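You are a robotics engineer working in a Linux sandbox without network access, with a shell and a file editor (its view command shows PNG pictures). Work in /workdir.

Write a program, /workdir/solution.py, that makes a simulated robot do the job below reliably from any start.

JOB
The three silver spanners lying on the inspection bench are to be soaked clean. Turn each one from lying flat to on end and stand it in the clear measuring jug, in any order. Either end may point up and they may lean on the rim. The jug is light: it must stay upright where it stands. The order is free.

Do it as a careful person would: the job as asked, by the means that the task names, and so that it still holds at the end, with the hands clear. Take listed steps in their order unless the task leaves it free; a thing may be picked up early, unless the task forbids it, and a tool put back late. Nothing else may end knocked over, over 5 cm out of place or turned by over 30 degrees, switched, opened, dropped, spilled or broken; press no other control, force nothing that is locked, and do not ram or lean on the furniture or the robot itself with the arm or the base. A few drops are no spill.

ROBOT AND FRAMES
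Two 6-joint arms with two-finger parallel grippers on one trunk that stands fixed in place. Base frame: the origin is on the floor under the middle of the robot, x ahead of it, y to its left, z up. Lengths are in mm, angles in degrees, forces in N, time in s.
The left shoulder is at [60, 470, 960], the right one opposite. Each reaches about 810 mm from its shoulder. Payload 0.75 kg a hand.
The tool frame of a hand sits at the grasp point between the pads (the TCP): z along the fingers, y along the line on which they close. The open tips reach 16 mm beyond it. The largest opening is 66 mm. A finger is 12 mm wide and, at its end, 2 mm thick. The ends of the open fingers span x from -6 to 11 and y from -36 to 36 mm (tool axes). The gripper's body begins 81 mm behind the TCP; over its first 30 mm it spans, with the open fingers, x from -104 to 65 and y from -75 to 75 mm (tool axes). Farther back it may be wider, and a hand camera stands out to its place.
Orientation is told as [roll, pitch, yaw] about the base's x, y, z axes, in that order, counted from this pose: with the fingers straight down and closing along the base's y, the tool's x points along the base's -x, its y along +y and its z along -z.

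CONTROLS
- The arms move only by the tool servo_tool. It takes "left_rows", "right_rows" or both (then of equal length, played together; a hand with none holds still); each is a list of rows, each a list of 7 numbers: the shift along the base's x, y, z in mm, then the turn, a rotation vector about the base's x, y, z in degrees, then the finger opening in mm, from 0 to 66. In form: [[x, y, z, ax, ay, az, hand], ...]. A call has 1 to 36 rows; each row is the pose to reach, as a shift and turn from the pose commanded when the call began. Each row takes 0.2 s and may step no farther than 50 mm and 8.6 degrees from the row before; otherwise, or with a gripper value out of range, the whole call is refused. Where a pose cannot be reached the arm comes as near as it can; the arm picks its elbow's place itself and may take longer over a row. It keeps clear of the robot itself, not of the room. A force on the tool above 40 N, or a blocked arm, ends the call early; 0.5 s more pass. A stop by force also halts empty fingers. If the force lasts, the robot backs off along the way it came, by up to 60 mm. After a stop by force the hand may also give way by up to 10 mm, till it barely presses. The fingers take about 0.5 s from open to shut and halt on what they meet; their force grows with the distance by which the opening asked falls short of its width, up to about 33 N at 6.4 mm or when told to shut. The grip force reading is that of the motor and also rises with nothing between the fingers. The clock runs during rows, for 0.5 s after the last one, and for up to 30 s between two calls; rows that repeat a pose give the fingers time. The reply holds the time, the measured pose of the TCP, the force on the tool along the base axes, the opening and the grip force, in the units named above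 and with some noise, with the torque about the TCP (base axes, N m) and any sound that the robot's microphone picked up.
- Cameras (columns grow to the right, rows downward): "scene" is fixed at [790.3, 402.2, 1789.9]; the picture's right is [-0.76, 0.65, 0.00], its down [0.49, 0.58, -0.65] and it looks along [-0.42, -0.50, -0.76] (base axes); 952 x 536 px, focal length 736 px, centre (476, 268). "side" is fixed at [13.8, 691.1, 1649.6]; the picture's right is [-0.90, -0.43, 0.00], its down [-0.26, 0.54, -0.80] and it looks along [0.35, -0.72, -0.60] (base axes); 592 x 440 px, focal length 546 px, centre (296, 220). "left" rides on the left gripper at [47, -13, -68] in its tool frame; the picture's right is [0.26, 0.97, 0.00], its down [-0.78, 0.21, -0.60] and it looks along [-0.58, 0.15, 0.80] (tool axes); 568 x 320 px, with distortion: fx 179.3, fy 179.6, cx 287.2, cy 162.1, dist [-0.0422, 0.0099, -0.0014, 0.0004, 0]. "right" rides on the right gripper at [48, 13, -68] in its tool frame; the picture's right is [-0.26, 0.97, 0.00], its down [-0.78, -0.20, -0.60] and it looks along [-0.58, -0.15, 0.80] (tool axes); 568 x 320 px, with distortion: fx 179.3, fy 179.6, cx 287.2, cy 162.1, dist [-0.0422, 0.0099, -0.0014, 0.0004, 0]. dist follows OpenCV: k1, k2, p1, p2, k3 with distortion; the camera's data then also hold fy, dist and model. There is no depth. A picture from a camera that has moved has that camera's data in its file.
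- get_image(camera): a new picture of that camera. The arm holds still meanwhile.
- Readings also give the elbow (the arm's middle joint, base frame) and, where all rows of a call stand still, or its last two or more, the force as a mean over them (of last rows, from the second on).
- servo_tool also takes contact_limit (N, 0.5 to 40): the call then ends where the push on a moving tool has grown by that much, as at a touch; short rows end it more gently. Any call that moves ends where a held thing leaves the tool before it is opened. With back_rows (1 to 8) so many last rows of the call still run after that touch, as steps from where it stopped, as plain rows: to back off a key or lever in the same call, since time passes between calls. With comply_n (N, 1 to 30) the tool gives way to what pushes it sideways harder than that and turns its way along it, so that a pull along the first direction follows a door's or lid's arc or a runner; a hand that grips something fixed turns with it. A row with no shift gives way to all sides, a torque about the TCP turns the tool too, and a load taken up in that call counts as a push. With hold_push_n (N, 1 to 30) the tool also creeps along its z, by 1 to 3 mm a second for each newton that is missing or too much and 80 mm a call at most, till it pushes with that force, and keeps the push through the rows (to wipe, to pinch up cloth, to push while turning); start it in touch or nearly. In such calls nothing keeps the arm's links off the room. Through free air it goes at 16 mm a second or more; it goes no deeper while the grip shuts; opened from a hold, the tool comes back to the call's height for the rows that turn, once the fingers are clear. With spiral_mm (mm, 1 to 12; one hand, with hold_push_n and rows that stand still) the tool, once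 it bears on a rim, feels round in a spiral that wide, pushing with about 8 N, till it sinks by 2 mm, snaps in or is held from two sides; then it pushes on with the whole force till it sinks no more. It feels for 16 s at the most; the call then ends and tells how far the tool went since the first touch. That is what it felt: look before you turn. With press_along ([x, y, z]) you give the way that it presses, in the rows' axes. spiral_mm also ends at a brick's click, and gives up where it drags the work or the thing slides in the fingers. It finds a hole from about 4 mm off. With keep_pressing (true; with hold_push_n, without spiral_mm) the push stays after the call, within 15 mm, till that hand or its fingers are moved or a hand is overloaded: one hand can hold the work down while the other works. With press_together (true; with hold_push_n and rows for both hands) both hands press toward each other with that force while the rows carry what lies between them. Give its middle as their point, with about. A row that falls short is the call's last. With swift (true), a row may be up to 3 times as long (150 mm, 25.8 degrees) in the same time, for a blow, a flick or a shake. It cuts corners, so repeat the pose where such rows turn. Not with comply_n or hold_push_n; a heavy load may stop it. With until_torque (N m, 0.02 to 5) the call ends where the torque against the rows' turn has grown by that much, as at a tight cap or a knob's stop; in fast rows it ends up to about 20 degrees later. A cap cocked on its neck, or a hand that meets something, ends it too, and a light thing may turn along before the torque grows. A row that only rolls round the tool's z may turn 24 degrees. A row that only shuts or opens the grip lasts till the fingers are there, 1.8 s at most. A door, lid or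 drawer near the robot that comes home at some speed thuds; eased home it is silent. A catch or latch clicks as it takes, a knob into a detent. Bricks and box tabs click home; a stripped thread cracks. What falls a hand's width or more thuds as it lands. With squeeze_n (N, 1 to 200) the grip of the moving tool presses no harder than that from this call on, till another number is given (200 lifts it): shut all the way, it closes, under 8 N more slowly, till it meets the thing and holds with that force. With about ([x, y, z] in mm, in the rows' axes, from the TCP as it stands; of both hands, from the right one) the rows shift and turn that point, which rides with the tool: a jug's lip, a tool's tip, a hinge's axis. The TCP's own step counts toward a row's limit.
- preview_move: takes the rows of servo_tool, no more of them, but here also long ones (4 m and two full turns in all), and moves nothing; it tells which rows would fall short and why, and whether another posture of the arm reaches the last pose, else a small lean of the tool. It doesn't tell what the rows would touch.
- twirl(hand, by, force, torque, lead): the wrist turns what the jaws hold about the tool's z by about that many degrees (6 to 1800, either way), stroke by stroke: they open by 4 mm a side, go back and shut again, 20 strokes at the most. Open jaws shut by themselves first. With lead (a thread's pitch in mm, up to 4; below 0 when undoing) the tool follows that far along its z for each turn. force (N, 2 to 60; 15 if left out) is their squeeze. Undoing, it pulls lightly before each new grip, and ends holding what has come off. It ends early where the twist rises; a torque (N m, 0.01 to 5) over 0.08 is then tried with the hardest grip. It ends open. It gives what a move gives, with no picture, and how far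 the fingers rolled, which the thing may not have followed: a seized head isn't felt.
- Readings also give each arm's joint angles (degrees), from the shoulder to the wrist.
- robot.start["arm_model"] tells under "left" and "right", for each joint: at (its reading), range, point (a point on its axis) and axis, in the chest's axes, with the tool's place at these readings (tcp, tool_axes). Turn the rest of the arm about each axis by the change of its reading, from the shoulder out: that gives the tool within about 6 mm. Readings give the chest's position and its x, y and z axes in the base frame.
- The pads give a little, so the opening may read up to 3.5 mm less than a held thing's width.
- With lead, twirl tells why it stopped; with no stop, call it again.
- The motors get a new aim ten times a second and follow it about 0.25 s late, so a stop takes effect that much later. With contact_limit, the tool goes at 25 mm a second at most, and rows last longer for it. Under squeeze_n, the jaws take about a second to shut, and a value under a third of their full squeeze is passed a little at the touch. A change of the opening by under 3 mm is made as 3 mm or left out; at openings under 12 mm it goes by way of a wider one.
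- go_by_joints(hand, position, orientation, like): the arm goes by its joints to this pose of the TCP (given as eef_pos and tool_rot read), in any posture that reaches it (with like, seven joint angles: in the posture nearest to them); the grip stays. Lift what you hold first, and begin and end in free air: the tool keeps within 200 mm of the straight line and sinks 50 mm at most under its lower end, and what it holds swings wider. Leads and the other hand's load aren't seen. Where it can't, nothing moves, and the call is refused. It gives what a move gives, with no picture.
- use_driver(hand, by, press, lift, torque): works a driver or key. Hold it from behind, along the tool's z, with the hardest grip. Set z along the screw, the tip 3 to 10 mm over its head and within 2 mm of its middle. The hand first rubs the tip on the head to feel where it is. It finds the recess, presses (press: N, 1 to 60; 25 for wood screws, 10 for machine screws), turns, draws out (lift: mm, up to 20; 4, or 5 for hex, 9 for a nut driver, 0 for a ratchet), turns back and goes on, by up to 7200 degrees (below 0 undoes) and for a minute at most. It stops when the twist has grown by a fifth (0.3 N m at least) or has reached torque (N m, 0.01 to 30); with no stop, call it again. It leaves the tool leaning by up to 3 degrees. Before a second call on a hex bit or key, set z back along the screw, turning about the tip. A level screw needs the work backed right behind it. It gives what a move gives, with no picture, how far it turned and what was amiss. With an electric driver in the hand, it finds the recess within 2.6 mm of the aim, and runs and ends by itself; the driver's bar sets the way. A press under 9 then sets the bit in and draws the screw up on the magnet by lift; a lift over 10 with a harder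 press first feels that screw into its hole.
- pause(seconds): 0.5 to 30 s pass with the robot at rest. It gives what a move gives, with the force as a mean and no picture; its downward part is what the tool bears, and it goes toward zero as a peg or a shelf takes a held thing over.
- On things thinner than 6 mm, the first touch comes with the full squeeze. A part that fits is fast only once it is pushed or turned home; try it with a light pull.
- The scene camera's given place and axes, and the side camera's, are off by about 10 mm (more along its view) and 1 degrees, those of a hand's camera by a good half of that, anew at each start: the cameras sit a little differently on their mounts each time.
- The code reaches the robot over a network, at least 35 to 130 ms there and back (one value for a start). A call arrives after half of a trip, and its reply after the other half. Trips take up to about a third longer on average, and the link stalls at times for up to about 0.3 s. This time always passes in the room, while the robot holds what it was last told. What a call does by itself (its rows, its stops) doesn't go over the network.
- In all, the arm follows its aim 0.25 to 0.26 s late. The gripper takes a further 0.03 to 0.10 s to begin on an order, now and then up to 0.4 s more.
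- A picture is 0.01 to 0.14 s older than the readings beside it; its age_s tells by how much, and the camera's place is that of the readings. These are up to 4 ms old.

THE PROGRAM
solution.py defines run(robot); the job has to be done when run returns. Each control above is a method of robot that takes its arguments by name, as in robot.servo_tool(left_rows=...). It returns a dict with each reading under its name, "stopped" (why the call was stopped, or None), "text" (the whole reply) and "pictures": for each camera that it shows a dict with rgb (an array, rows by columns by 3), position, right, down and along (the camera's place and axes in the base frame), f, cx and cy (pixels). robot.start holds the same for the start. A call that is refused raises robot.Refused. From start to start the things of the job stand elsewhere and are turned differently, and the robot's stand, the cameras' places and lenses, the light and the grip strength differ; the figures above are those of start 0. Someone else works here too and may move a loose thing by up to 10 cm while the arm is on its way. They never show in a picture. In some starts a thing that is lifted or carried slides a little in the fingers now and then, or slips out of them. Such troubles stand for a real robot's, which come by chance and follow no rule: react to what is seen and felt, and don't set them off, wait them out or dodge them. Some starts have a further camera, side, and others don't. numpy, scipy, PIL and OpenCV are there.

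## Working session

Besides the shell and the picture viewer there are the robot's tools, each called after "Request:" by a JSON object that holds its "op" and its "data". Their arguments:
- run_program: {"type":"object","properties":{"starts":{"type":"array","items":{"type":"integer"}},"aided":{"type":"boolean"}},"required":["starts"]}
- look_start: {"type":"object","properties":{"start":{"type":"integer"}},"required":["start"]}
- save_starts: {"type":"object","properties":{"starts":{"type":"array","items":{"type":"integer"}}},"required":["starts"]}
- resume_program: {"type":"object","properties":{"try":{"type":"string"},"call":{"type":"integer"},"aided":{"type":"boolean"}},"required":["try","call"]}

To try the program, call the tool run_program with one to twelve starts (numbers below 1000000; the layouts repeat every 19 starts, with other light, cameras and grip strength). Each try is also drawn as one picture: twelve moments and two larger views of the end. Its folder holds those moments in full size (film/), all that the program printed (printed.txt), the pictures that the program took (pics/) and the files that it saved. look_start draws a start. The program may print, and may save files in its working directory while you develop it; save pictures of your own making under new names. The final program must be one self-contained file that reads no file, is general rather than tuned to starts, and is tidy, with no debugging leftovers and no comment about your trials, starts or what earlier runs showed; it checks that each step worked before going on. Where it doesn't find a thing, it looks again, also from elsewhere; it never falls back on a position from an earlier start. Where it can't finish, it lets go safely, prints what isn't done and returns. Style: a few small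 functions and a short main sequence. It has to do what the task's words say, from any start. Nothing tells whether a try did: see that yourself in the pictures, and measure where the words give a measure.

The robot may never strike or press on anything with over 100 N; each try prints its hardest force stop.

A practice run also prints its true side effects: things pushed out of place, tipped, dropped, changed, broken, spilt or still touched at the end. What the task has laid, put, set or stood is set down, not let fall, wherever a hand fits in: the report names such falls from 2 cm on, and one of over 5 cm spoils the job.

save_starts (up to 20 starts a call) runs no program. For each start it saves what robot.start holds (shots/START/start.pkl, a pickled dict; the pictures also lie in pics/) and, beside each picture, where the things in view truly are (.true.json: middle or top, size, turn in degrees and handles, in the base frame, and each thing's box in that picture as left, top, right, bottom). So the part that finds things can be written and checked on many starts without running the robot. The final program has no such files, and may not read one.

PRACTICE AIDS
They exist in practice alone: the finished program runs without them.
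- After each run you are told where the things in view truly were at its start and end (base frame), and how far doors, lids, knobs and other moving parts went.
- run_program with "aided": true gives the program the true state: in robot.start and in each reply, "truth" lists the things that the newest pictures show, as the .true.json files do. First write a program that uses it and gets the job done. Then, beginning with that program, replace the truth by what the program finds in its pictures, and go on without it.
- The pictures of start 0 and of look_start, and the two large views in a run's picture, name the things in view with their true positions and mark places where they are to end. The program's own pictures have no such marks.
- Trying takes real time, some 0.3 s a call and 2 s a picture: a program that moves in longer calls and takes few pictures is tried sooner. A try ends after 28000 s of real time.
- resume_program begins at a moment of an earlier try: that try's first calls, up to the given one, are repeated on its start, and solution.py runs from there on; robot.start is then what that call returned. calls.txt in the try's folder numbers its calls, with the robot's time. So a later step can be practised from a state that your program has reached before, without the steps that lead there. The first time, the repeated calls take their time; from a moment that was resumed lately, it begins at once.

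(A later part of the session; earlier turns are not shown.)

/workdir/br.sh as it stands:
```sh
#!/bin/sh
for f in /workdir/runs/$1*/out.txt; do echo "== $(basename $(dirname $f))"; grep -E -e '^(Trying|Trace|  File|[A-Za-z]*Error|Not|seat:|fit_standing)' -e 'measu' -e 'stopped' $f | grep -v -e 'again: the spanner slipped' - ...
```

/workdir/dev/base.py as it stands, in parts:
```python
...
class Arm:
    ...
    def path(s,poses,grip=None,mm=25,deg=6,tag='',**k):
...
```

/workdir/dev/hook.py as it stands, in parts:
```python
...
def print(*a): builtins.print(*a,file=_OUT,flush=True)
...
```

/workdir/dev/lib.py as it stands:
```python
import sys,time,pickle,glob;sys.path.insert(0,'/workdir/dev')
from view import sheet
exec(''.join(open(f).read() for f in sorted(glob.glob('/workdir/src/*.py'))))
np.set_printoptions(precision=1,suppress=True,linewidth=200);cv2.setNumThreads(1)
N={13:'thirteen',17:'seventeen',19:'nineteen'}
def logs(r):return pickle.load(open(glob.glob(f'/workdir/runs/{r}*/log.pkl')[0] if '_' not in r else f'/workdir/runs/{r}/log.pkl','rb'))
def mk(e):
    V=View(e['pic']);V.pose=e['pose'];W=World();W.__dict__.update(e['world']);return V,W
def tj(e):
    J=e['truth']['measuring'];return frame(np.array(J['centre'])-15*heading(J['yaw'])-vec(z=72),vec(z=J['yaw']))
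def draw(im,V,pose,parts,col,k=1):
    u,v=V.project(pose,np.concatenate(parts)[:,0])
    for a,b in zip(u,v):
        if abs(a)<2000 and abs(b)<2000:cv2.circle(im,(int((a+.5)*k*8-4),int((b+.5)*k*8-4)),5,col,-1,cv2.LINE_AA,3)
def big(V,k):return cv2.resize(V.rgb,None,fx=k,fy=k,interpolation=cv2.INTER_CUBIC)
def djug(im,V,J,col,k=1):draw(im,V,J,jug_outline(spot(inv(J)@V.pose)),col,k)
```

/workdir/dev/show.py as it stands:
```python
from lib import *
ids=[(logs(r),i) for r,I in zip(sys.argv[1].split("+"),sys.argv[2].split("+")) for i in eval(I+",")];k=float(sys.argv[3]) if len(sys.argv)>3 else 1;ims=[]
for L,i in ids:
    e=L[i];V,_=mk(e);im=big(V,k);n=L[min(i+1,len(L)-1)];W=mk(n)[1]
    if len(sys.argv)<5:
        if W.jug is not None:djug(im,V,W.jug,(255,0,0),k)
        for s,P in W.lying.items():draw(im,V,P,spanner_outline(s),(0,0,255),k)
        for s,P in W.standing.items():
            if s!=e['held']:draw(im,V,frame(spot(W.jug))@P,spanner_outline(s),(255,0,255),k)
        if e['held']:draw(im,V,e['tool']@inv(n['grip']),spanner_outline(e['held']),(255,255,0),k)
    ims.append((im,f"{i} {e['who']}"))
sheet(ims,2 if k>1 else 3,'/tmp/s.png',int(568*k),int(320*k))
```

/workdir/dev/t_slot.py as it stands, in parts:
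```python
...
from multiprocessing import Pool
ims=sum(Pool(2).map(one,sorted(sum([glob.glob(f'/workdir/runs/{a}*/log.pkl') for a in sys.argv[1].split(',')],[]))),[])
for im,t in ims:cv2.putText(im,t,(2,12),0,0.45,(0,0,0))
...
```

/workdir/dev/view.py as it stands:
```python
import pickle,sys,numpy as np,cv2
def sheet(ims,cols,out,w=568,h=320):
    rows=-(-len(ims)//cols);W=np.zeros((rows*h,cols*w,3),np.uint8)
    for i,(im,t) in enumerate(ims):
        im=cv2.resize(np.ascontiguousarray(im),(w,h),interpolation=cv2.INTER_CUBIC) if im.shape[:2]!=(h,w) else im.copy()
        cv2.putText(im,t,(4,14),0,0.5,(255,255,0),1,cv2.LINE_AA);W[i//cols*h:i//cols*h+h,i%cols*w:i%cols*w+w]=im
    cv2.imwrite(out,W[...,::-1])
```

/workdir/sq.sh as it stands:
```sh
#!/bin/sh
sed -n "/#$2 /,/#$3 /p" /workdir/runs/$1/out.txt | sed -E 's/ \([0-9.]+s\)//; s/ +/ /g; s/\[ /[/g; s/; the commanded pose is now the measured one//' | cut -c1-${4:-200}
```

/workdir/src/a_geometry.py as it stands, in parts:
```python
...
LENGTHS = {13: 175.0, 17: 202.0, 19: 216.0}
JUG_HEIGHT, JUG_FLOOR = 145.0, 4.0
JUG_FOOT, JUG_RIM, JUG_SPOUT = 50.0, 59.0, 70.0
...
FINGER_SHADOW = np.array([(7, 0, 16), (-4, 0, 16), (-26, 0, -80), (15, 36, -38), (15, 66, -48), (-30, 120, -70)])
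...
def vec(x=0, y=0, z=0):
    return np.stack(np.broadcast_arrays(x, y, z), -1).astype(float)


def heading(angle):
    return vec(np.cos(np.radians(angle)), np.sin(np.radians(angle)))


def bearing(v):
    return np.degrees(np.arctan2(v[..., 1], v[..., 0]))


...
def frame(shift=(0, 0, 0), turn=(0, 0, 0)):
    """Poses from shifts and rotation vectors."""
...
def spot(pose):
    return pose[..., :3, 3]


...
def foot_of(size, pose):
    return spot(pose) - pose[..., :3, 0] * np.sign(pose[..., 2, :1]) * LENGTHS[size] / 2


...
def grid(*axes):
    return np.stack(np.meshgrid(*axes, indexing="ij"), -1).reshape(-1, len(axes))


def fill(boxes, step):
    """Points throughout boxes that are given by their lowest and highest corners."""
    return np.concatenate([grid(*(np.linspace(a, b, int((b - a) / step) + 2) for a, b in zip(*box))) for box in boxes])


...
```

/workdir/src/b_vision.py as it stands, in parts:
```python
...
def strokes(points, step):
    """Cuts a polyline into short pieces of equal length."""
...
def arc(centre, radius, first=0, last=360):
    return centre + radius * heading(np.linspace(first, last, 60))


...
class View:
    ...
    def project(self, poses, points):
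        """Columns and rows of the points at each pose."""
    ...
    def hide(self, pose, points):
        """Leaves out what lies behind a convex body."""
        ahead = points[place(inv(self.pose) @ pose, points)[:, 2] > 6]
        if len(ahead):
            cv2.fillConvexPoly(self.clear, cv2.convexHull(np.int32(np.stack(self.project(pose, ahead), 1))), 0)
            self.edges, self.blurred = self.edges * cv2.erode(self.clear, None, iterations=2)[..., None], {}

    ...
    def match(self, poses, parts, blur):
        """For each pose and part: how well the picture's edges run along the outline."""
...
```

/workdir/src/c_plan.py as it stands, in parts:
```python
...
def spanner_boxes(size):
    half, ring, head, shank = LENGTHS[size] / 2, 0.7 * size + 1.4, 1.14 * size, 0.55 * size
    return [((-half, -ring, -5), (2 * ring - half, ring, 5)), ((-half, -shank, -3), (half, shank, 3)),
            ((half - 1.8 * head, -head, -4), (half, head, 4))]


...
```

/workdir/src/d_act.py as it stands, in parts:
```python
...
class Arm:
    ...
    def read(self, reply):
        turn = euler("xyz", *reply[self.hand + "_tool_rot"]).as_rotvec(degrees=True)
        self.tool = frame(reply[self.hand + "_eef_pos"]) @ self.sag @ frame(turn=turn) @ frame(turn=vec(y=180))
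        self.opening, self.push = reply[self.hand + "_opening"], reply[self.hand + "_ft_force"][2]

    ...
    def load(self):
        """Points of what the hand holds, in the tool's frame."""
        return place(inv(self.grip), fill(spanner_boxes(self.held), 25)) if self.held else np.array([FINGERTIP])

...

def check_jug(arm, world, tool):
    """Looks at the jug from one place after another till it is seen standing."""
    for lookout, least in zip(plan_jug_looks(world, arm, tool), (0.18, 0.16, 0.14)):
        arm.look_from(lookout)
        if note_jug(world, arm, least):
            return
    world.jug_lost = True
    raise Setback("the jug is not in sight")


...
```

```bash
cd /workdir && ./br.sh 033 && python3 dev/st_foot.py 033
```

```text
== 033_start311
 #16 grasp/pinch STOP 40 N  ; #31 grasp/pinch STOP 40 N ;seat high -4 true 3.0;fs 0.26 7->4;seat high -1 true 3.0;fs 0.26 11->3;seat high 20 true 35.0;!spanner did not reach the jug's floor; #161 lower/seat [measu [510 112 933] y0 t0 z0]; #162 lower/seat [measu [508 114 932] y0 t0 z0];seat high 9 true 28.0;fs 0.22 20->9;
== 033_start317
seat high -4 true 3.0;fs 0.26 13->5;!spanner has moved;seat high -0 true 3.0;fs 0.31 14->8; #142 lower/seat [measu [502 115 932] y-2 t0 z0];seat high 25 true 37.0;!spanner did not reach the jug's floor; #159 lower/seat [measu [496 115 933] y-3 t0 z0];seat high 3 true 20.0; #162 withdraw/set_jaws [measu [497 112 932] y-6 t0 z0];fs 0.17 17->6;fs 0.18 14->6;fs 0.12 37->31;fs 0.13 33->43;fs 0.10 51->51;fs 0.23 49->56;fs 0.18 56->31;
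== 033_start320
!spanner is not between the fingers as planned; #49 stand/lower [measu [610 64 932] y0 t0 z0]; #50 stand/lower [measu [608 66 932] y0 t0 z0]; #51 lower/seat [measu [601 71 932] y0 t0 z0]; #53 lower/seat [measu [595 75 933] y0 t0 z0]; #55 lower/seat [measu [593 77 932] y0 t0 z0];seat high -16 true 2.0;fs 0.27 8->4; #97 lower/seat [measu [592 78 932] y0 t0 z0]; #98 lower/seat [measu [591 79 932] y0 t0 z0];seat high -0 true 3.0;fs 0.25 9->6; #146 next_step/withdraw SLIP [ninet [436 100 865] y-72 t1 z-2];seat high -6 true 10.0;fs 0.24 15->3;
== 033_start321
!spanner has moved;seat high -11 true 3.0;fs 0.27 8->3;seat high 2 true 2.0; #93 withdraw/set_jaws [measu [563 -89 932] y0 t0 z0];fs 0.25 18->21;seat high -0 true 4.0; #159 withdraw/set_jaws [measu [562 -88 932] y-1 t0 z0];fs 0.20 16->8;
== 033_start322
!spanner is not between the fingers as planned;seat high -13 true 3.0; #49 stand/withdraw [measu [514 111 932] y1 t0 z0];fs 0.33 7->3;seat high -0 true 4.0;fs 0.33 10->2; #122 lower/seat [measu [513 111 932] y-1 t0 z0];seat high 10 true 17.0;!spanner did not reach the jug's floor; #141 lower/seat [measu [509 112 932] y1 t0 z0];seat high 12 true 31.0;fs 0.22 21->10;
== 033_start323
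seat high -5 true 4.0;fs 0.39 11->2; #76 lower/seat [measu [564 -90 933] y0 t0 z0];seat high -4 true 2.0; #79 withdraw/set_jaws [measu [557 -90 932] y-5 t0 z0];fs 0.30 22->5;seat high 19 true 26.0;!spanner did not reach the jug's floor; #161 lower/seat [measu [556 -91 932] y-6 t0 z0];seat high 8 true 27.0;fs 0.16 10->29;fs 0.18 34->33;fs 0.10 26->52;fs 0.16 55->53;fs 0.21 50->64;fs 0.13 67->60;fs 0.31 65->64;
== 033_start324
seat high -7 true 3.0;fs 0.33 4->2;!spanner has moved;seat high -12 true 2.0;fs 0.31 14->3; #163 lower/seat [measu [514 -39 932] y0 t0 z0];seat high -10 true 1.0;fs 0.34 10->3;
== 033_start325
seat high 0 true 4.0;fs 0.38 4->1;!spanner has moved;seat high 1 true 4.0;fs 0.31 10->5;seat high -2 true 3.0;fs 0.16 16->37;fs 0.11 41->56;fs 0.17 15->24;fs 0.11 58->56;fs 0.31 39->59;fs 0.19 65->43;fs 0.38 58->51;
033_311 l13R plan( -8, -9) l18 | (-15,-10) l18 z30  | (-19,-12) l24 z3   | (-18,-12) l27 z3  
033_311 l17R plan(-35, -7) l18 | (-36, -8) l14 z31  | (-42, -5) l17 z3   | (-43, -7) l35 z2  
033_311 l19R plan(-23,-14) l20 | (-27,-14) l22 z35  | (-27,-14) l22 z35  | (-27,-14) l22 z35 
033_311 l19R plan(-18, 13) l20 | (-41,  4) l33 z28  | (-41,  4) l33 z28  | (-44, -4) l31 z4  
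033_317 l13R plan( -9,-10) l18 | (-22,-16) l18 z31  | (-27,-21) l24 z3   | (-27,-22) l31 z2  
033_317 l17R plan(-34, -9) l18 | (-32,-18) l15 z29  | (-35,-17) l18 z3   | (-40,-16) l30 z1  
033_317 l19R plan(-24,-12) l21 | (-26,-16) l27 z37  | (-26,-16) l27 z37  | (-26,-16) l27 z37 
033_317 l19R plan(-18, 13) l21 | (-43, -1) l34 z20  | (-43, -1) l34 z20  | (-36,  8) l26 z2  
033_320 l13R plan(-38, -3) l16 | (-45, -0) l24 z35  | (-44,  1) l34 z2   | (-45,  1) l34 z3  
033_320 l17R plan(-34, -9) l18 | (-39, -8) l15 z28  | (-39, -8) l18 z3   | (-42,-11) l32 z2  
033_320 l19R plan(-28,-10) l18 | (-31, -9) l15 z39  | (-41,-13) l22 z10  | (-35,-17) l28 z-3 
033_321 r13R plan(-10, 10) l18 | ( -4, 23) l13 z39  | ( -3, 24) l17 z3   | (  5, 18) l18 z-1 
033_321 r17F plan(-21,-18) l18 | (-12, -4) l15 z25  | (-16, -4) l19 z2   | (-41, -3) l33 z2  
033_321 r19F plan(-32, 10) l18 | (-25, 23) l15 z32  | (-28, 24) l18 z4   | (-31, 26) l29 z3  
033_322 l13R plan( -5, -7) l19 | (-14,-11) l17 z40  | (-16,-11) l22 z3   | (-18,-12) l27 z3  
033_322 l17R plan(-30,-13) l18 | (-30,-13) l15 z30  | (-34,-14) l19 z4   | (-39,-16) l34 z1  
033_322 l19R plan(-24,-14) l21 | (-37,-20) l26 z17  | (-37,-20) l26 z17  | (-37,-20) l26 z17 
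033_322 l19R plan(-17, 14) l20 | (-36, 11) l29 z31  | (-36, 11) l29 z31  | (-37,  8) l25 z0  
033_323 r13F plan(  0,  7) l18 | (  2, 20) l13 z34  | ( -3, 18) l19 z4   | ( -4, 17) l23 z3  
033_323 r17F plan(-19,-14) l20 | (-15,  0) l14 z30  | (-19, -4) l20 z2   | (-43, -0) l32 z2  
033_323 r19F plan(-20, 27) l19 | (-21, 32) l21 z26  | (-21, 32) l21 z26  | (-21, 32) l21 z26 
033_323 r19F plan(-16,-22) l18 | (-40, -8) l32 z27  | (-40, -8) l32 z27  | (-21,-27) l20 z-2 
033_324 l13R plan( -7, -6) l18 | ( -5,-14) l14 z37  | ( -6,-11) l17 z3   | ( -5,-10) l23 z3  
033_324 l17R plan(-29,-12) l17 | (-35,-16) l16 z42  | (-30,-19) l18 z3   | (-35,-18) l29 z-2 
033_324 l19R plan(-28,-12) l18 | (-35,-15) l17 z40  | (-35,-18) l21 z1   | (-36,-18) l30 z-2 
033_325 r13F plan( -3,  6) l20 | (  4,  6) l14 z31  | (  2,  5) l18 z4   | (  2,  4) l20 z3  
033_325 r17F plan(-21, 17) l18 | (-18, 18) l14 z29  | (-18, 20) l17 z4   | (-33, 23) l31 z2  
033_325 r19R plan(-17,-15) l19 | (-21,-16) l17 z33  | (-21,-16) l20 z3   | (-33,-12) l26 z-1 
```

```bash
cd /workdir && cat dev/st_foot.py && for s in 321 323 317; do grep -E '^(seat|note_jug|plan_stand|look:)' runs/033_start$s/out.txt | grep -B5 -m2 '^seat' | cut -c1-150; echo; done
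```

```text
import re,glob,sys,numpy as np
NM={'thirt':13,'seven':17,'ninet':19};LEN={13:175,17:202,19:216}
for f in sorted(sum([glob.glob(f'/workdir/runs/{a}*/out.txt') for a in sys.argv[1:]],[])):
    T={};hist=[];k=0
    import pickle
    L=pickle.load(open(f.replace('out.txt','log.pkl'),'rb'));J=L[0]['truth']['measuring'];T['measu']=(np.array(J['centre']),J['yaw'],0,0)
    for l in open(f):
        for m in re.finditer(r'\[(\w{5}) \[([^]]*)\] y(-?\d+) t(\d+) z(-?\d+)\]',l):T[m[1]]=(np.array(m[2].split(),float),int(m[3]),int(m[4]),int(m[5]))
        m=re.match(r'plan_pick: (\w+) (\d+) tip\[ *(-?\d+)',l)
        if m:cur=(m[1],int(m[2]),int(m[3]))
        m=re.match(r'plan_stand: \S+ foot\[([^]]*)\] lean(\d+) az(-?\d+)',l)
        if m:plan=(np.int32(np.array(m[1].split(),float)),int(m[2]),int(m[3]));hist=[]
        def foot():
            n=[a for a in NM if NM[a]==cur[1]][0]
            if n not in T:return ''
            c,y,t,z=T[n];jc,jy=T['measu'][:2];ax=jc[:2]-15*np.array([np.cos(np.radians(jy)),np.sin(np.radians(jy))])
            fan=np.arctan2(ax[1]-(470 if cur[0]=='left' else -470),ax[0]-60);az=np.radians(y+(180 if cur[2]<0 else 0));lean=abs(90-t)
            p=c[:2]-ax-np.array([np.cos(az),np.sin(az)])*np.sin(np.radians(lean))*LEN[cur[1]]/2
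            p=np.array([[np.cos(fan),np.sin(fan)],[-np.sin(fan),np.cos(fan)]])@p
            return f"({p[0]:3.0f},{p[1]:3.0f}) l{lean:2d} z{z:<3d}"
        if re.search(r'stand/lower|lower/seat',l):hist.append(foot())
        if l.startswith('seat:'):k=1
        if k and ('withdraw/set_jaws' in l or l.startswith('Trying')) and hist:
            k=0;pre=[x for x in hist if x and int(x.split('z')[1])>12]
            print(f.split('/')[-2].replace('start',''),f"{cur[0][0]}{cur[1]}{'F' if cur[2]>0 else 'R'} plan({plan[0][0]:3d},{plan[0][1]:3d}) l{plan[1]} |",pre[-1] if pre else '','|',hist[-1],'|',foot())
note_jug: True [-6.7 10.7  0. ] score 0.29 z -3 sag [ 3.  -1.4] (0.2s)
plan_stand: 0.2 foot[-6.  7.] lean19 az-25 tool-20 q[ 532.   44.   71.  -32.   38. -135.] entry[ 519.   50.   56.  -51.   39. -124.] centre [568.5 -81
look: view 9 right q[ 518.   50.   56.  -51.   39. -124.] (0.3s)
plan_stand: 0.0 foot[-10.  10.] lean18 az-24 tool-22 q[ 526.   46.   70.  -37.   38. -129.] entry[ 518.   51.   55.  -54.   41. -121.] centre [563.1 -
look: view 10 right q[ 524.   45.   72.  -39.   37. -128.] (0.3s)
seat: True high -11 true 3.0 jugz -3 inside score 0.10 [  0.5 -16.9  -2.2] (0.5s)
--
note_jug: True [-2.6 14.8  0. ] score 0.28 z -3 sag [ 0.8 -2.6] (0.1s)
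plan_stand: 12.2 foot[-21. -17.] lean18 az2 tool-24 q[ 560.   43.   70.  -19.   57. -155.] entry[ 548.   45.   54.  -22.   52. -153.] centre [568.3 -9
look: view 17 right q[ 549.   44.   54.  -22.   52. -153.] (0.4s)
plan_stand: 15.3 foot[-21. -18.] lean18 az3 tool-24 q[ 556.   43.   70.  -20.   55. -155.] entry[ 548.   44.   54.  -21.   52. -153.] centre [568.  -9
look: view 18 right q[ 556.   43.   70.  -19.   55. -155.] (0.4s)
seat: True high 2 true 2.0 jugz -3 inside score 0.12 [ -2.  -12.3  -3. ] (0.5s)

note_jug: True [-7.1  3.3  0. ] score 0.30 z -5 sag [-0.5 -0.3] (0.2s)
plan_stand: 2.6 foot[-1.  6.] lean18 az-25 tool-16 q[ 557.   42.   70.  -14.   53. -152.] entry[ 548.   47.   54.  -28.   53. -146.] centre [571.3 -79
look: view 7 right q[ 548.   47.   54.  -28.   52. -145.] (0.6s)
plan_stand: 2.7 foot[-0.  7.] lean18 az-26 tool-16 q[ 557.   41.   70.  -14.   53. -152.] entry[ 548.   47.   54.  -28.   53. -146.] centre [571.5 -79
look: view 8 right q[ 555.   41.   70.  -14.   51. -152.] (0.4s)
seat: True high -5 true 4.0 jugz -5 inside score 0.08 [ 15.9  -3.8 -13.3] (0.5s)
--
note_jug: True [-9.5  3.6  0. ] score 0.26 z -6 sag [ 0.2 -0.7] (0.6s)
plan_stand: 7.1 foot[-15. -21.] lean19 az4 tool-27 q[ 552.   44.   70.  -24.   54. -151.] entry[ 536.   45.   54.  -27.   49. -147.] centre [574.8 -93
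look: view 15 right q[ 536.   45.   54.  -27.   49. -147.] (0.5s)
plan_stand: 8.7 foot[-19. -14.] lean20 az-0 tool-26 q[ 554.   43.   70.  -21.   55. -153.] entry[ 533.   45.   54.  -26.   49. -148.] centre [571.2 -9
look: view 16 right q[ 551.   43.   70.  -22.   54. -152.] (0.5s)
seat: True high -4 true 2.0 jugz -6 inside score 0.17 [ 3.7 -9.6 -3.2] (0.6s)

note_jug: True [-8.8 -1.8  0. ] score 0.32 z 0 sag [2.8 2.7] (0.2s)
plan_stand: 0.0 foot[-10. -10.] lean18 az24 tool23 q[520. -45.  66.  20.  53. 143.] entry[522. -51.  50.  33.  57. 138.] centre [512.  100.9 947.2] (0
look: view 7 left q[519. -52.  50.  35.  56. 134.] (0.4s)
plan_stand: 0.0 foot[ -9. -10.] lean18 az24 tool24 q[523. -45.  66.  20.  54. 143.] entry[524. -52.  49.  33.  58. 138.] centre [512.5 100.9 947.1] (0
look: view 8 left q[522. -45.  67.  20.  53. 143.] (0.3s)
seat: True high -4 true 3.0 jugz 0 inside score 0.07 [ 6.2  1.6 -0.2] (0.5s)
--
note_jug: True [-5.8 -5.5  0. ] score 0.32 z -4 sag [3.4 2. ] (0.1s)
plan_stand: 4.0 foot[-34.  -9.] lean18 az19 tool13 q[483. -44.  65.  19.  37. 151.] entry[491. -49.  48.  32.  41. 144.] centre [497.8 113.4 959.8] (0
look: view 20 left q[494. -49.  48.  32.  44. 144.] (0.4s)
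plan_stand: 4.0 foot[-34.  -9.] lean18 az13 tool14 q[486. -45.  65.  20.  39. 151.] entry[493. -48.  48.  29.  42. 146.] centre [496.2 110.6 960. ] (0
look: view 21 left q[484. -44.  65.  20.  39. 150.] (0.4s)
seat: True high -0 true 3.0 jugz -4 inside score 0.17 [ 2.8 -6.8 -3.2] (0.5s)
```

```bash
cd /workdir && grep -E '^(seat|note_jug|plan_stand|plan_pick|note_grip|straddle)' runs/033_start320/out.txt | cut -c1-170 | head -24; ./sq.sh 033_start320 46 57
```

```text
plan_pick: left 13 tip[-46.   0.  -6.] lean20 az180 side0  (6.2s)
note_jug: True [10.5  3.7  0. ] score 0.30 z -0 sag [-1.1 -1.2] (0.2s)
plan_pick: left 13 tip[-46.   0.  -6.] lean20 az180 side0  (6.5s)
plan_pick: left 13 tip[-46.   0.  -6.] lean20 az180 side0  (6.9s)
note_jug: True [-2.   6.8  0. ] score 0.31 z 1 sag [-0.5 -0.7] (0.1s)
plan_pick: left 13 tip[-46.   0.  -6.] lean20 az180 side0  (5.8s)
straddle: [-3.2  1.9] (0.2s)
note_grip: v8 0.26 tip[-54.    0.9  -0. ] lean28 az180 side-0 true [-3.9  0.6 -4.4]
plan_stand: 6.1 foot[-30. -10.] lean18 az23 tool15 q[567. -40.  70.  17.  47. 152.] entry[565. -44.  56.  30.  47. 147.] centre [596.   63.6 947.4] (0.4s)
note_grip: v9 0.29 tip[-52.9   0.4   1.2] lean29 az-180 side0 true [-2.3  1.1 -4.6]
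note_jug: True [1.2 0.8 0. ] score 0.37 z -1 sag [ 0.7 -0.6] (0.1s)
plan_stand: 8.6 foot[-31.  -7.] lean17 az23 tool14 q[571. -40.  71.  16.  48. 154.] entry[571. -44.  56.  28.  48. 149.] centre [595.8  66.6 947.5] (0.3s)
note_grip: v10 0.21 tip[-51.5   0.7   6.6] lean36 az-179 side0 true [-1.   1.5 -3.8]
plan_stand: 50.3 foot[-38.  -3.] lean16 az14 tool1 q[586. -37.  70.   0.  58. 175.] entry[589. -39.  55.   6.  58. 173.] centre [590.9  71.  947.9] (0.3s)
note_grip: v11 0.28 tip[-51.7   0.8   0.1] lean27 az-179 side-0 true [ -1.3   2.1 -10.3]
seat: True high -16 true 2.0 jugz -1 inside score 0.10 [-15.4  13.2  -0.1] (0.6s)
note_jug: True [-3.   3.7  0. ] score 0.38 z -1 sag [ 0.7 -1.4] (0.2s)
plan_pick: left 17 tip[-46.   0.  -6.] lean20 az180 side0  (6.4s)
note_jug: True [-5.4  5.2  0. ] score 0.33 z -1 sag [ 0.4 -0.6] (0.2s)
plan_pick: left 17 tip[-46.   0.  -6.] lean20 az180 side0  (6.1s)
straddle: [-2.1  0.7] (0.3s)
note_grip: v16 0.21 tip[-51.1  -0.1  -2.6] lean25 az-180 side0 true [-3.   0.4 -0.2]
plan_stand: 10.5 foot[-34.  -9.] lean18 az13 tool16 q[541. -42.  69.  24.  42. 148.] entry[537. -45.  54.  34.  40. 143.] centre [573.8  77.  960. ] (0.4s)
note_grip: v17 0.30 tip[-50.1  -0.2  -4. ] lean28 az-180 side-1 true [-0.3 -1.9 -1.7]
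 #46 104s stand/lower l n1 d[0 -1 -5 0 0 0 0] p[579 78 1126] F[0 -1 3] o12.1 [thirt [581 78 1069] y147 t76 z123]
 #47 106s stand/lower l n6 d[15 -8 -52 3 6 0 0] p[593 70 1069] F[-23 18 -11] o12.1 [thirt [589 73 1012] y148 t69 z69]
 #48 107s stand/lower l n1 d[1 0 0 -1 0 0 0] p[594 70 1069] F[-4 2 1] o12.1 
 #49 108s stand/lower l n4 d[1 2 -37 1 4 0 0] p[596 72 1041] F[4 -5 6] o12.1 [measu [610 64 932] y0 t0 z0] [thirt [589 75 985] y151 t66 z42]
 #50 109s stand/lower l n1 d[-2 0 -8 1 1 0 0] p[596 72 1033] F[3 -4 4] o12.1 [measu [608 66 932] y0 t0 z0] [thirt [588 76 977] y151 t66 z35]
 #51 112s lower/seat l n9 d[5 -2 -34 1 2 0 0] p[599 71 997] F[-24 16 -5] o12.1 [measu [601 71 932] y0 t0 z0] [thirt [587 77 942] y150 t62 z3]
 #52 113s lower/seat l n2 d[2 -1 -4 0 0 0 0] p[601 70 996] F[-3 2 4] o12.1 [thirt [589 76 942] y150 t61 z3]
 #53 114s lower/seat l n3 d[0 0 -9 0 0 0 0] p[602 69 990] F[19 -14 15] o12.1 [measu [595 75 933] y0 t0 z0] [thirt [587 77 938] y149 t56 z3]
 #54 115s lower/seat l n3 d[-2 1 -8 0 1 0 0] p[602 69 990] F[23 -16 17] o12.1 
 #55 116s lower/seat l n1 d[0 0 9 0 0 0 0] p[600 70 990] F[-9 6 1] o12.1 [measu [593 77 932] y0 t0 z0] [thirt [585 79 938] y149 t56 z2]
 #56 pic left 
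note_grip: v11 0.28 tip[-51.7 0.8 0.1] lean27 az-179 side-0 true [-1.3 2.1 -10.3]
look: view 11 left q[578. -37. 71. 0. 53. 175.]
seat: True high -16 true 2.0 jugz -1 inside score 0.10 [-15.4 13.2 -0.1]
 #57 118s withdraw/set_jaws l n2 d[0 0 0 0 0 0 26] p[599 70 990] F[-4 3 -1] o26.0 [thirt [584 78 938] y147 t56 z3]
```

```bash
cd /workdir && python3 dev/st_foot.py 031 032 033 | python3 -c "
import sys,re,numpy as np
D={}
for l in sys.stdin:
    m=re.match(r'(\S+) (\w+) plan\( *(-?\d+), *(-?\d+)\) l(\d+) \| \( *(-?\d+), *(-?\d+)\) l *(\d+) z(\d+) *\| \( *(-?\d+), *(-?\d+)\) l *(\d+) z(-?\d+)',l)
    if not m:continue
    v=list(map(int,m.groups()[2:]))
    if v[-1]<8:D.setdefault(m[2],[]).append(f'{m[1][2:]}({v[3]-v[0]},{v[4]-v[1]},{v[5]-round(v[2]*.85)})')
for k in sorted(D):print(k,' '.join(D[k]))
"; for s in 311 317 322 324; do grep -E '^note_grip' runs/033_start$s/out.txt | head -4 | cut -c12-100; echo; done
```

```text
l13R 1_200(-7,11,-1) 1_303(-8,-3,1) 1_305(-4,-6,2) 1_7(-6,-2,1) 2_311(47,16,-17) 2_311(43,28,-18) 2_314(-6,6,-1) 2_317(31,19,-14) 3_311(-7,-1,3) 3_317(-13,-6,3) 3_320(-7,3,10) 3_322(-9,-4,1) 3_324(2,-8,-1)
l17R 1_200(-4,21,0) 1_303(0,-4,0) 1_305(-4,-1,2) 1_7(-3,-1,0) 2_311(-12,1,3) 2_314(-8,6,0) 2_315(1,-13,2) 2_317(1,-8,-1) 3_311(-1,-1,-1) 3_317(2,-9,0) 3_320(-5,1,0) 3_322(0,0,0) 3_324(-6,-4,2)
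l19R 1_200(-5,5,1) 1_303(-11,0,2) 1_305(1,-4,1) 1_7(-5,-4,0) 2_310(-2,-14,1) 2_314(-5,2,0) 2_315(0,-12,2) 3_324(-7,-3,2)
r13F 1_302(1,14,-1) 1_304(-2,11,-1) 1_306(5,-6,-1) 1_5(1,-7,-2) 2_310(1,2,-2) 2_312(-4,-5,-2) 2_313(1,1,-2) 2_315(-6,-6,-1) 2_316(-9,-3,0) 3_323(2,13,-2) 3_325(7,0,-3)
r13R 3_321(6,13,-2)
r17F 1_302(11,12,-1) 1_304(5,7,-1) 1_306(9,1,-5) 2_310(-1,-1,-2) 2_312(-3,4,-3) 2_313(5,2,-3) 2_316(-6,-4,-1) 3_321(9,14,0) 3_323(4,14,-3) 3_325(3,1,-1)
r17R 1_5(-17,8,10)
r19F 3_321(7,13,0)
r19R 1_306(-9,-4,1) 1_5(-2,-12,0) 2_313(-5,2,1) 3_325(-4,-1,1)
v11 0.24 tip[-57.3   2.5  -4.4] lean28 az179 side-1 true [-13.4  -8.3  -8.1]
v12 0.33 tip[-48.    0.1   0.8] lean30 az-180 side0 true [ 2.6 -2.1 -2.6]
v13 0.30 tip[-47.3   0.1   1.1] lean31 az-178 side-1 true [ 0.9  1.6 -5.6]
v14 0.28 tip[-47.4   0.5  -1.4] lean33 az-179 side-0 true [ -0.7   2.7 -10.4]

v5 0.22 tip[-53.6   2.    1.4] lean35 az180 side-0 true [-8.3 -5.6 -8.6]
v6 0.31 tip[-50.4   0.3   0.5] lean37 az-180 side0 true [-1.7 -1.5 -3.2]
v7 0.28 tip[-51.6   0.1  -0.7] lean37 az-179 side-0 true [ 0.4  4.5 -2.4]
v8 0.26 tip[-51.3   0.1  -1.8] lean37 az-179 side-0 true [ 0.1  2.7 -7.1]

v8 0.28 tip[-52.5   1.4  -1.8] lean21 az180 side-1 true [-6.6 -3.  -9. ]
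v9 0.34 tip[-47.    0.2   2.3] lean22 az-180 side0 true [ 0.2 -2.9 -1.2]
v10 0.23 tip[-54.7   2.1  -3.4] lean21 az-180 side-0 true [-6.2  1.6 -9.1]
v11 0.28 tip[-47.1   0.8   0.3] lean22 az-179 side-0 true [-2.   1.1 -8.1]

v5 0.23 tip[-51.    0.1  -2.7] lean21 az179 side-0 true [2.6 2.4 5.5]
v6 0.25 tip[-51.   -0.2  -2.1] lean20 az180 side-1 true [-8.4  7.9  2.7]
v7 0.22 tip[-51.1   0.2  -1.9] lean20 az180 side0 true [-8.3  5.6  4.5]
v8 0.24 tip[-51.3  -0.2  -1.4] lean20 az180 side-0 true [-7.6  6.9  5. ]
```

```bash
cd /workdir/dev && cat > st_jug.py <<'E'
from lib import *
for f in sorted(sum([glob.glob(f'/workdir/runs/{a}*/log.pkl') for a in sys.argv[1:]],[])):
    L=pickle.load(open(f,'rb'));o=[]
    for i,e in enumerate(L[:-1]):
        if 'check_jug' in e['who'] and e['held'] and 'line_up' in L[i+1]['who']:
            J=spot(tj(e));R=frame(turn=vec(z=-bearing(e['tool'][:3,2])))[:3,:3]
            off=R@(spot(e['tool'])-J);err=R@(spot(L[i+1]['world']['jug'])-J)
            o.append(f"v{i}{e['hand'][0]}({off[0]:.0f},{off[1]:.0f},{off[2]:.0f}):({err[0]:.0f},{err[1]:.0f})")
    print(f.split('/')[-2].replace('start','')[2:],' '.join(o[:3]))
E
python3 st_jug.py 031 032 033; python3 show.py 033_start321 8,9,16,17 1.3
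```

```text
1_200 v6l(-193,-79,302):(-6,8) v38l(-207,-68,300):(-3,12) v46l(-218,-107,307):(-5,10)
1_302 v8r(-50,143,269):(4,9) v16r(-100,143,235):(4,10) v30r(-128,119,265):(-2,13)
1_303 v8l(-86,145,216):(-0,-0) v16l(-90,-119,294):(-3,-6) v27l(-120,-128,298):(-3,-2)
1_304 v6r(-53,137,269):(-2,6) v14r(-131,107,235):(-2,-1) v25r(-38,188,270):(2,5)
1_305 v6l(-171,-78,239):(-1,7) v14l(-143,-106,246):(-1,7) v25l(-160,-95,263):(-0,8)
1_306 v6r(3,122,300):(-0,3) v14r(-91,97,271):(-5,8) v25r(-98,139,303):(-8,11)
1_5 v11r(-42,172,296):(2,3) v22r(-37,124,306):(-3,6) v35r(-64,153,304):(-0,7)
1_7 v6l(-111,132,215):(-1,-1) v18l(-120,-121,295):(-4,-5) v32l(-152,-132,299):(-2,-5)
2_310 v6r(-104,161,264):(-1,5) v14r(-96,121,230):(-2,5) v27l(-217,-146,361):(3,-14)
2_311 v9l(-129,173,216):(1,-2) v13l(-81,175,210):(2,-2) v21l(-149,-90,296):(-3,-4)
2_312 v6r(-86,155,266):(-8,-4) v16r(-133,85,295):(-8,1) v27r(-88,157,299):(-9,-1)
2_313 v6r(-57,127,268):(2,7) v14r(-136,108,269):(-2,14) v24r(-122,102,299):(-2,14)
2_314 v7l(-163,-87,269):(-7,2) v15l(-148,-92,237):(-5,2) v23l(-160,-91,241):(-2,-3)
2_315 v6r(-80,157,270):(-8,-4) v14l(-177,-108,272):(4,-22) v31l(-148,-116,267):(4,-20)
2_316 v6r(-84,154,267):(-10,-1) v14r(-94,135,270):(-8,-3) v25r(-97,133,241):(-9,-4)
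2_317 v6l(-57,132,210):(-4,-3) v14l(-116,-121,276):(0,-9) v26l(-90,-125,298):(-1,-9)
3_311 v12l(-115,152,247):(1,-0) v20l(-139,-105,307):(-3,-0) v28l(-162,-103,269):(-1,0)
3_317 v6l(-49,130,203):(-9,-2) v19l(-111,-124,276):(0,-8) v27l(-200,-85,270):(0,-6)
3_320 v9l(-86,155,210):(1,1) v17l(-174,-77,270):(-9,2) v31l(-164,-105,239):(-6,3)
3_321 v8r(-126,177,267):(3,12) v16r(-158,111,267):(1,15) v27r(-119,86,268):(0,15)
3_322 v9l(-82,146,216):(-1,0) v17l(-129,-95,274):(-2,0) v25l(-164,-103,276):(-1,1)
3_323 v6r(-126,105,272):(-5,6) v14r(-128,138,268):(-7,8) v25r(-130,104,269):(-2,2)
3_324 v6l(-179,-105,270):(-1,1) v16l(-159,-108,276):(-1,4) v27l(-191,-116,242):(-1,6)
3_325 v6r(-38,179,270):(4,7) v16r(-41,179,269):(3,8) v27r(-102,134,303):(-5,8)
```

View /tmp/s.png

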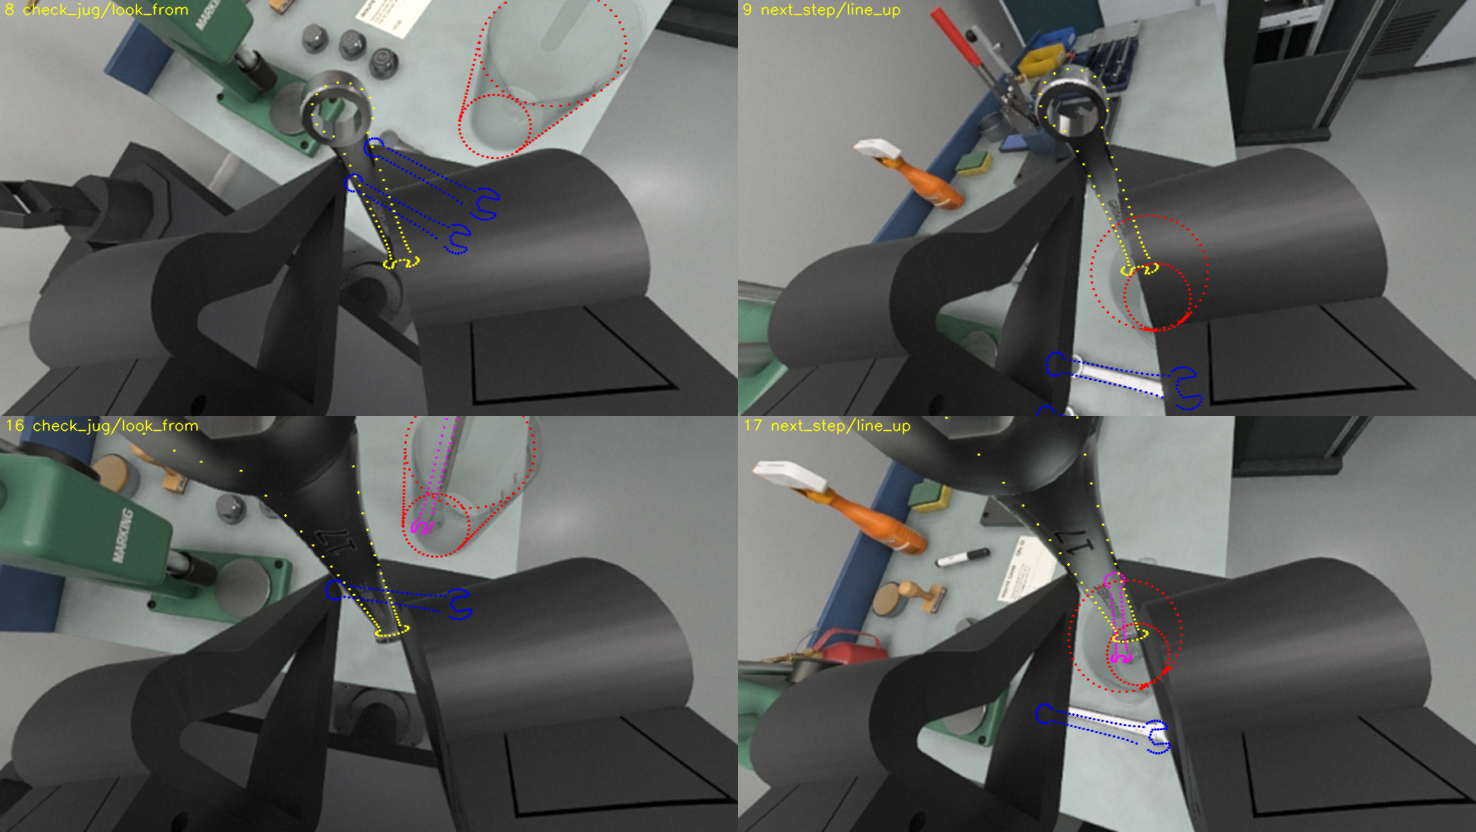

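```bash
cd /workdir/dev && cat > t_mouth.py <<'E'
from lib import *
import os
def data():
    D=[]
    for f in sorted(glob.glob('/workdir/runs/03[123]*/log.pkl')+glob.glob('/workdir/runs/026*/log.pkl')):
        L=pickle.load(open(f,'rb'))
        for i,e in enumerate(L[:-1]):
            if i and 'check_jug' in L[i-1]['who'] and e['held'] and 'line_up' in e['who']:D.append((f.split('/')[-2].replace('start','')[1:]+f'v{i}',e))
    return D
if not os.path.exists('/tmp/mouth.pkl'):pickle.dump(data(),open('/tmp/mouth.pkl','wb'))
D=pickle.load(open('/tmp/mouth.pkl','rb'))
def fit_mouth(view,jug):
    rim,foot=(strokes(arc((0,0,z),r),3) for z,r in ((JUG_HEIGHT,JUG_RIM),(2,JUG_FOOT)))
    shifts=grid(np.arange(-20,21),np.arange(-20,21),[0])
    s=view.match(frame(shifts)@jug,[rim,foot],1.0)@(0.7,0.3)-0.00003*np.sum(shifts**2,1)
    return s.max(),frame(shifts[s.argmax()])@jug
if len(sys.argv)>1:exec(open(sys.argv[1]).read())
def one(k):
    name,e=D[k];V,W=mk(e);s=e['held'];P=e['tool']@inv(e['grip'])
    for box in spanner_boxes(s):V.hide(P,fill([box],8))
    for side in (1,-1):V.hide(e['tool'],(FINGER_SHADOW+vec(y=e['open']/2))*(1,side,1))
    T=e['truth'][N[s]];up=heading(T['yaw']+180*(e['grip'][0,0]<0))*np.sin(np.radians(abs(90-T['tilt'])))
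    true=np.array(T['centre'])-up*LENGTHS[s]/2-spot(tj(e));R=frame(turn=vec(z=-bearing(e['tool'][:3,2])))[:2,:3]
    sc,J=fit_mouth(V,W.jug)
    im=big(V,1.5);djug(im,V,J,(255,0,0),1.5);u,v=V.project(W.jug,np.array([[0,0,145.]]));im=cv2.getRectSubPix(im,(170,190),(float(u[0])*1.5,float(v[0])*1.5))
    return name,sc,R@(true-foot_of(s,P)+spot(W.jug)),R@(true-foot_of(s,P)+spot(J)),im
from multiprocessing import Pool
R=sorted(Pool(2).map(one,range(len(D))),key=lambda r:-r[1])
for part in np.array_split(np.arange(len(R)),5):
    a,b=(np.array([R[i][j] for i in part]) for j in (2,3));print(f'{R[part[0]][1]:.3f}-{R[part[-1]][1]:.3f}',len(part),'before',a.mean(0),a.std(0),'after',b.mean(0),b.std(0),abs(b).max(0))
ims=[r[4] for r in R][::2][:40]
for r in R:cv2.putText(r[4],f'{r[1]:.3f} {np.int32(r[2])}{np.int32(r[3])}',(2,10),0,0.35,(255,255,0))
ims+=[ims[0]*0]*(-len(ims)%8);cv2.imwrite('/tmp/s.png',np.vstack([np.hstack(ims[i:i+8]) for i in range(0,len(ims),8)])[...,::-1])
E
export OMP_NUM_THREADS=1 OPENBLAS_NUM_THREADS=1; python3 t_mouth.py
```

```text
0.146-0.096 20 before [-4.4  0.1] [5.  6.8] after [-8.8  0.3] [5.2 2. ] [20.6  3.8]
0.093-0.078 20 before [-14.6  -2. ] [48.5 14.1] after [-16.4  -2.5] [47.1 13.6] [220.8  60. ]
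0.078-0.069 20 before [-0.7  1.1] [12.4  6.1] after [-0.7 -0.9] [12.5  2.3] [51.4  7. ]
0.069-0.059 19 before [-4.2  0.3] [11.1  5.9] after [-3.1  0.6] [12.1  3.1] [37.4  6.9]
0.058-0.018 19 before [0.7 0.9] [16.3  7.1] after [ 0.6 -2.9] [18.2  4.2] [58.8 15.8]
```

View /tmp/s.png

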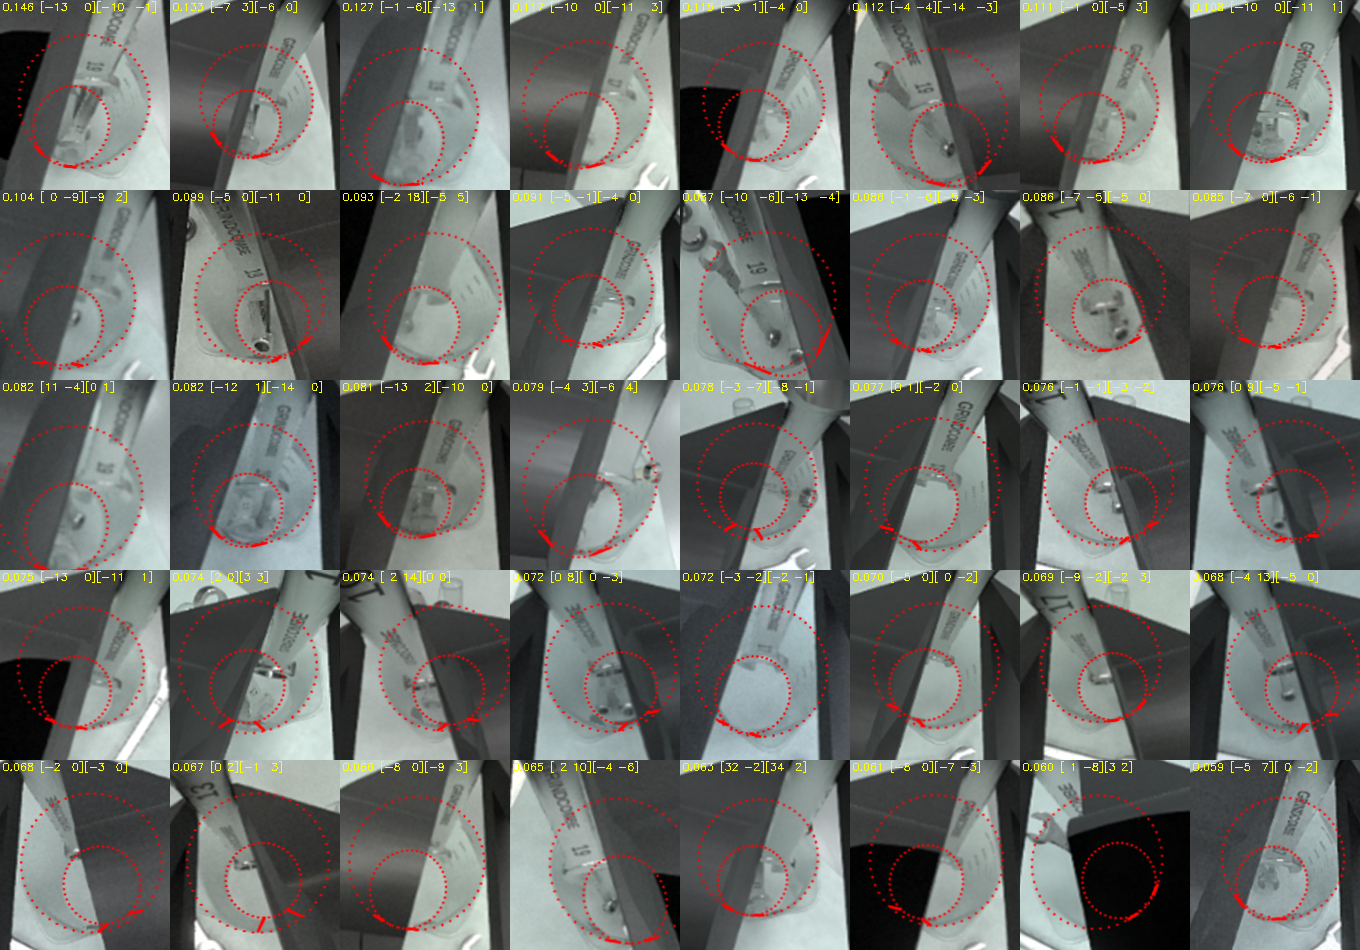

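```bash
cd /workdir/dev && cat >> t_mouth.py <<'E'
K={n:'RF'[int(e['grip'][0,0]>0)]+str(e['held']) for n,e in D}
for k in sorted(set(K.values())):
    a,b=(np.array([r[j] for r in R if K[r[0]]==k and abs(r[2][0])<25]) for j in (2,3));print(k,len(a),a.mean(0),a.std(0),'after',b.mean(0),b.std(0),'half',((a+b)/2).std(0))
print([(r[0],K[r[0]],round(r[1],3),np.int32(r[2]).tolist(),np.int32(r[3]).tolist()) for r in R if abs(r[2][0])>16 or abs(r[3][1])>6.5])
E
export OMP_NUM_THREADS=1 OPENBLAS_NUM_THREADS=1; python3 t_mouth.py | tail -n +6
```

```text
F13 14 [-2.7 -0.1] [5.7 7.4] after [-2.6 -1.8] [3.2 5.2] half [3.4 5.3]
F17 14 [-1.8  2.5] [5.2 6.8] after [-2.1  0.9] [2.5 3. ] half [3.2 2.9]
F19 12 [-3.7  2.3] [6.4 6.9] after [-3.4  0.6] [2.9 2.4] half [4.2 3.1]
R13 13 [-7.6  2.5] [5.1 5.6] after [-7.4 -1.7] [6.6 2.9] half [5.6 3. ]
R17 15 [-4.9 -0. ] [3.8 6.4] after [-6.4  0.3] [3.9 2.3] half [3.5 3.8]
R19 24 [-4.  -1.3] [6.6 6.2] after [-8.  -0.6] [6.  2.9] half [5.9 3.4]
[('32_312v17', 'F17', np.float64(0.081), [-10, 0], [-4, 7]), ('26_7v7', 'R13', np.float64(0.078), [-223, -55], [-220, -60]), ('31_306v7', 'F13', np.float64(0.078), [0, -5], [-8, -6]), ('32_311v14', 'R13', np.float64(0.072), [48, 5], [51, -3]), ('31_302v31', 'R19', np.float64(0.065), [2, 10], [-4, -6]), ('32_317v27', 'R19', np.float64(0.063), [32, -2], [34, 2]), ('31_5v23', 'R17', np.float64(0.061), [-29, -9], [-37, 0]), ('33_320v10', 'R13', np.float64(0.057), [-19, 4], [-23, -3]), ('32_311v10', 'R13', np.float64(0.056), [51, 5], [58, -4]), ('32_313v7', 'F13', np.float64(0.043), [0, 2], [-8, -9]), ('32_317v7', 'R13', np.float64(0.036), [35, -1], [40, -1]), ('26_5v7', 'F13', np.float64(0.028), [-12, -12], [-2, -15])]
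```

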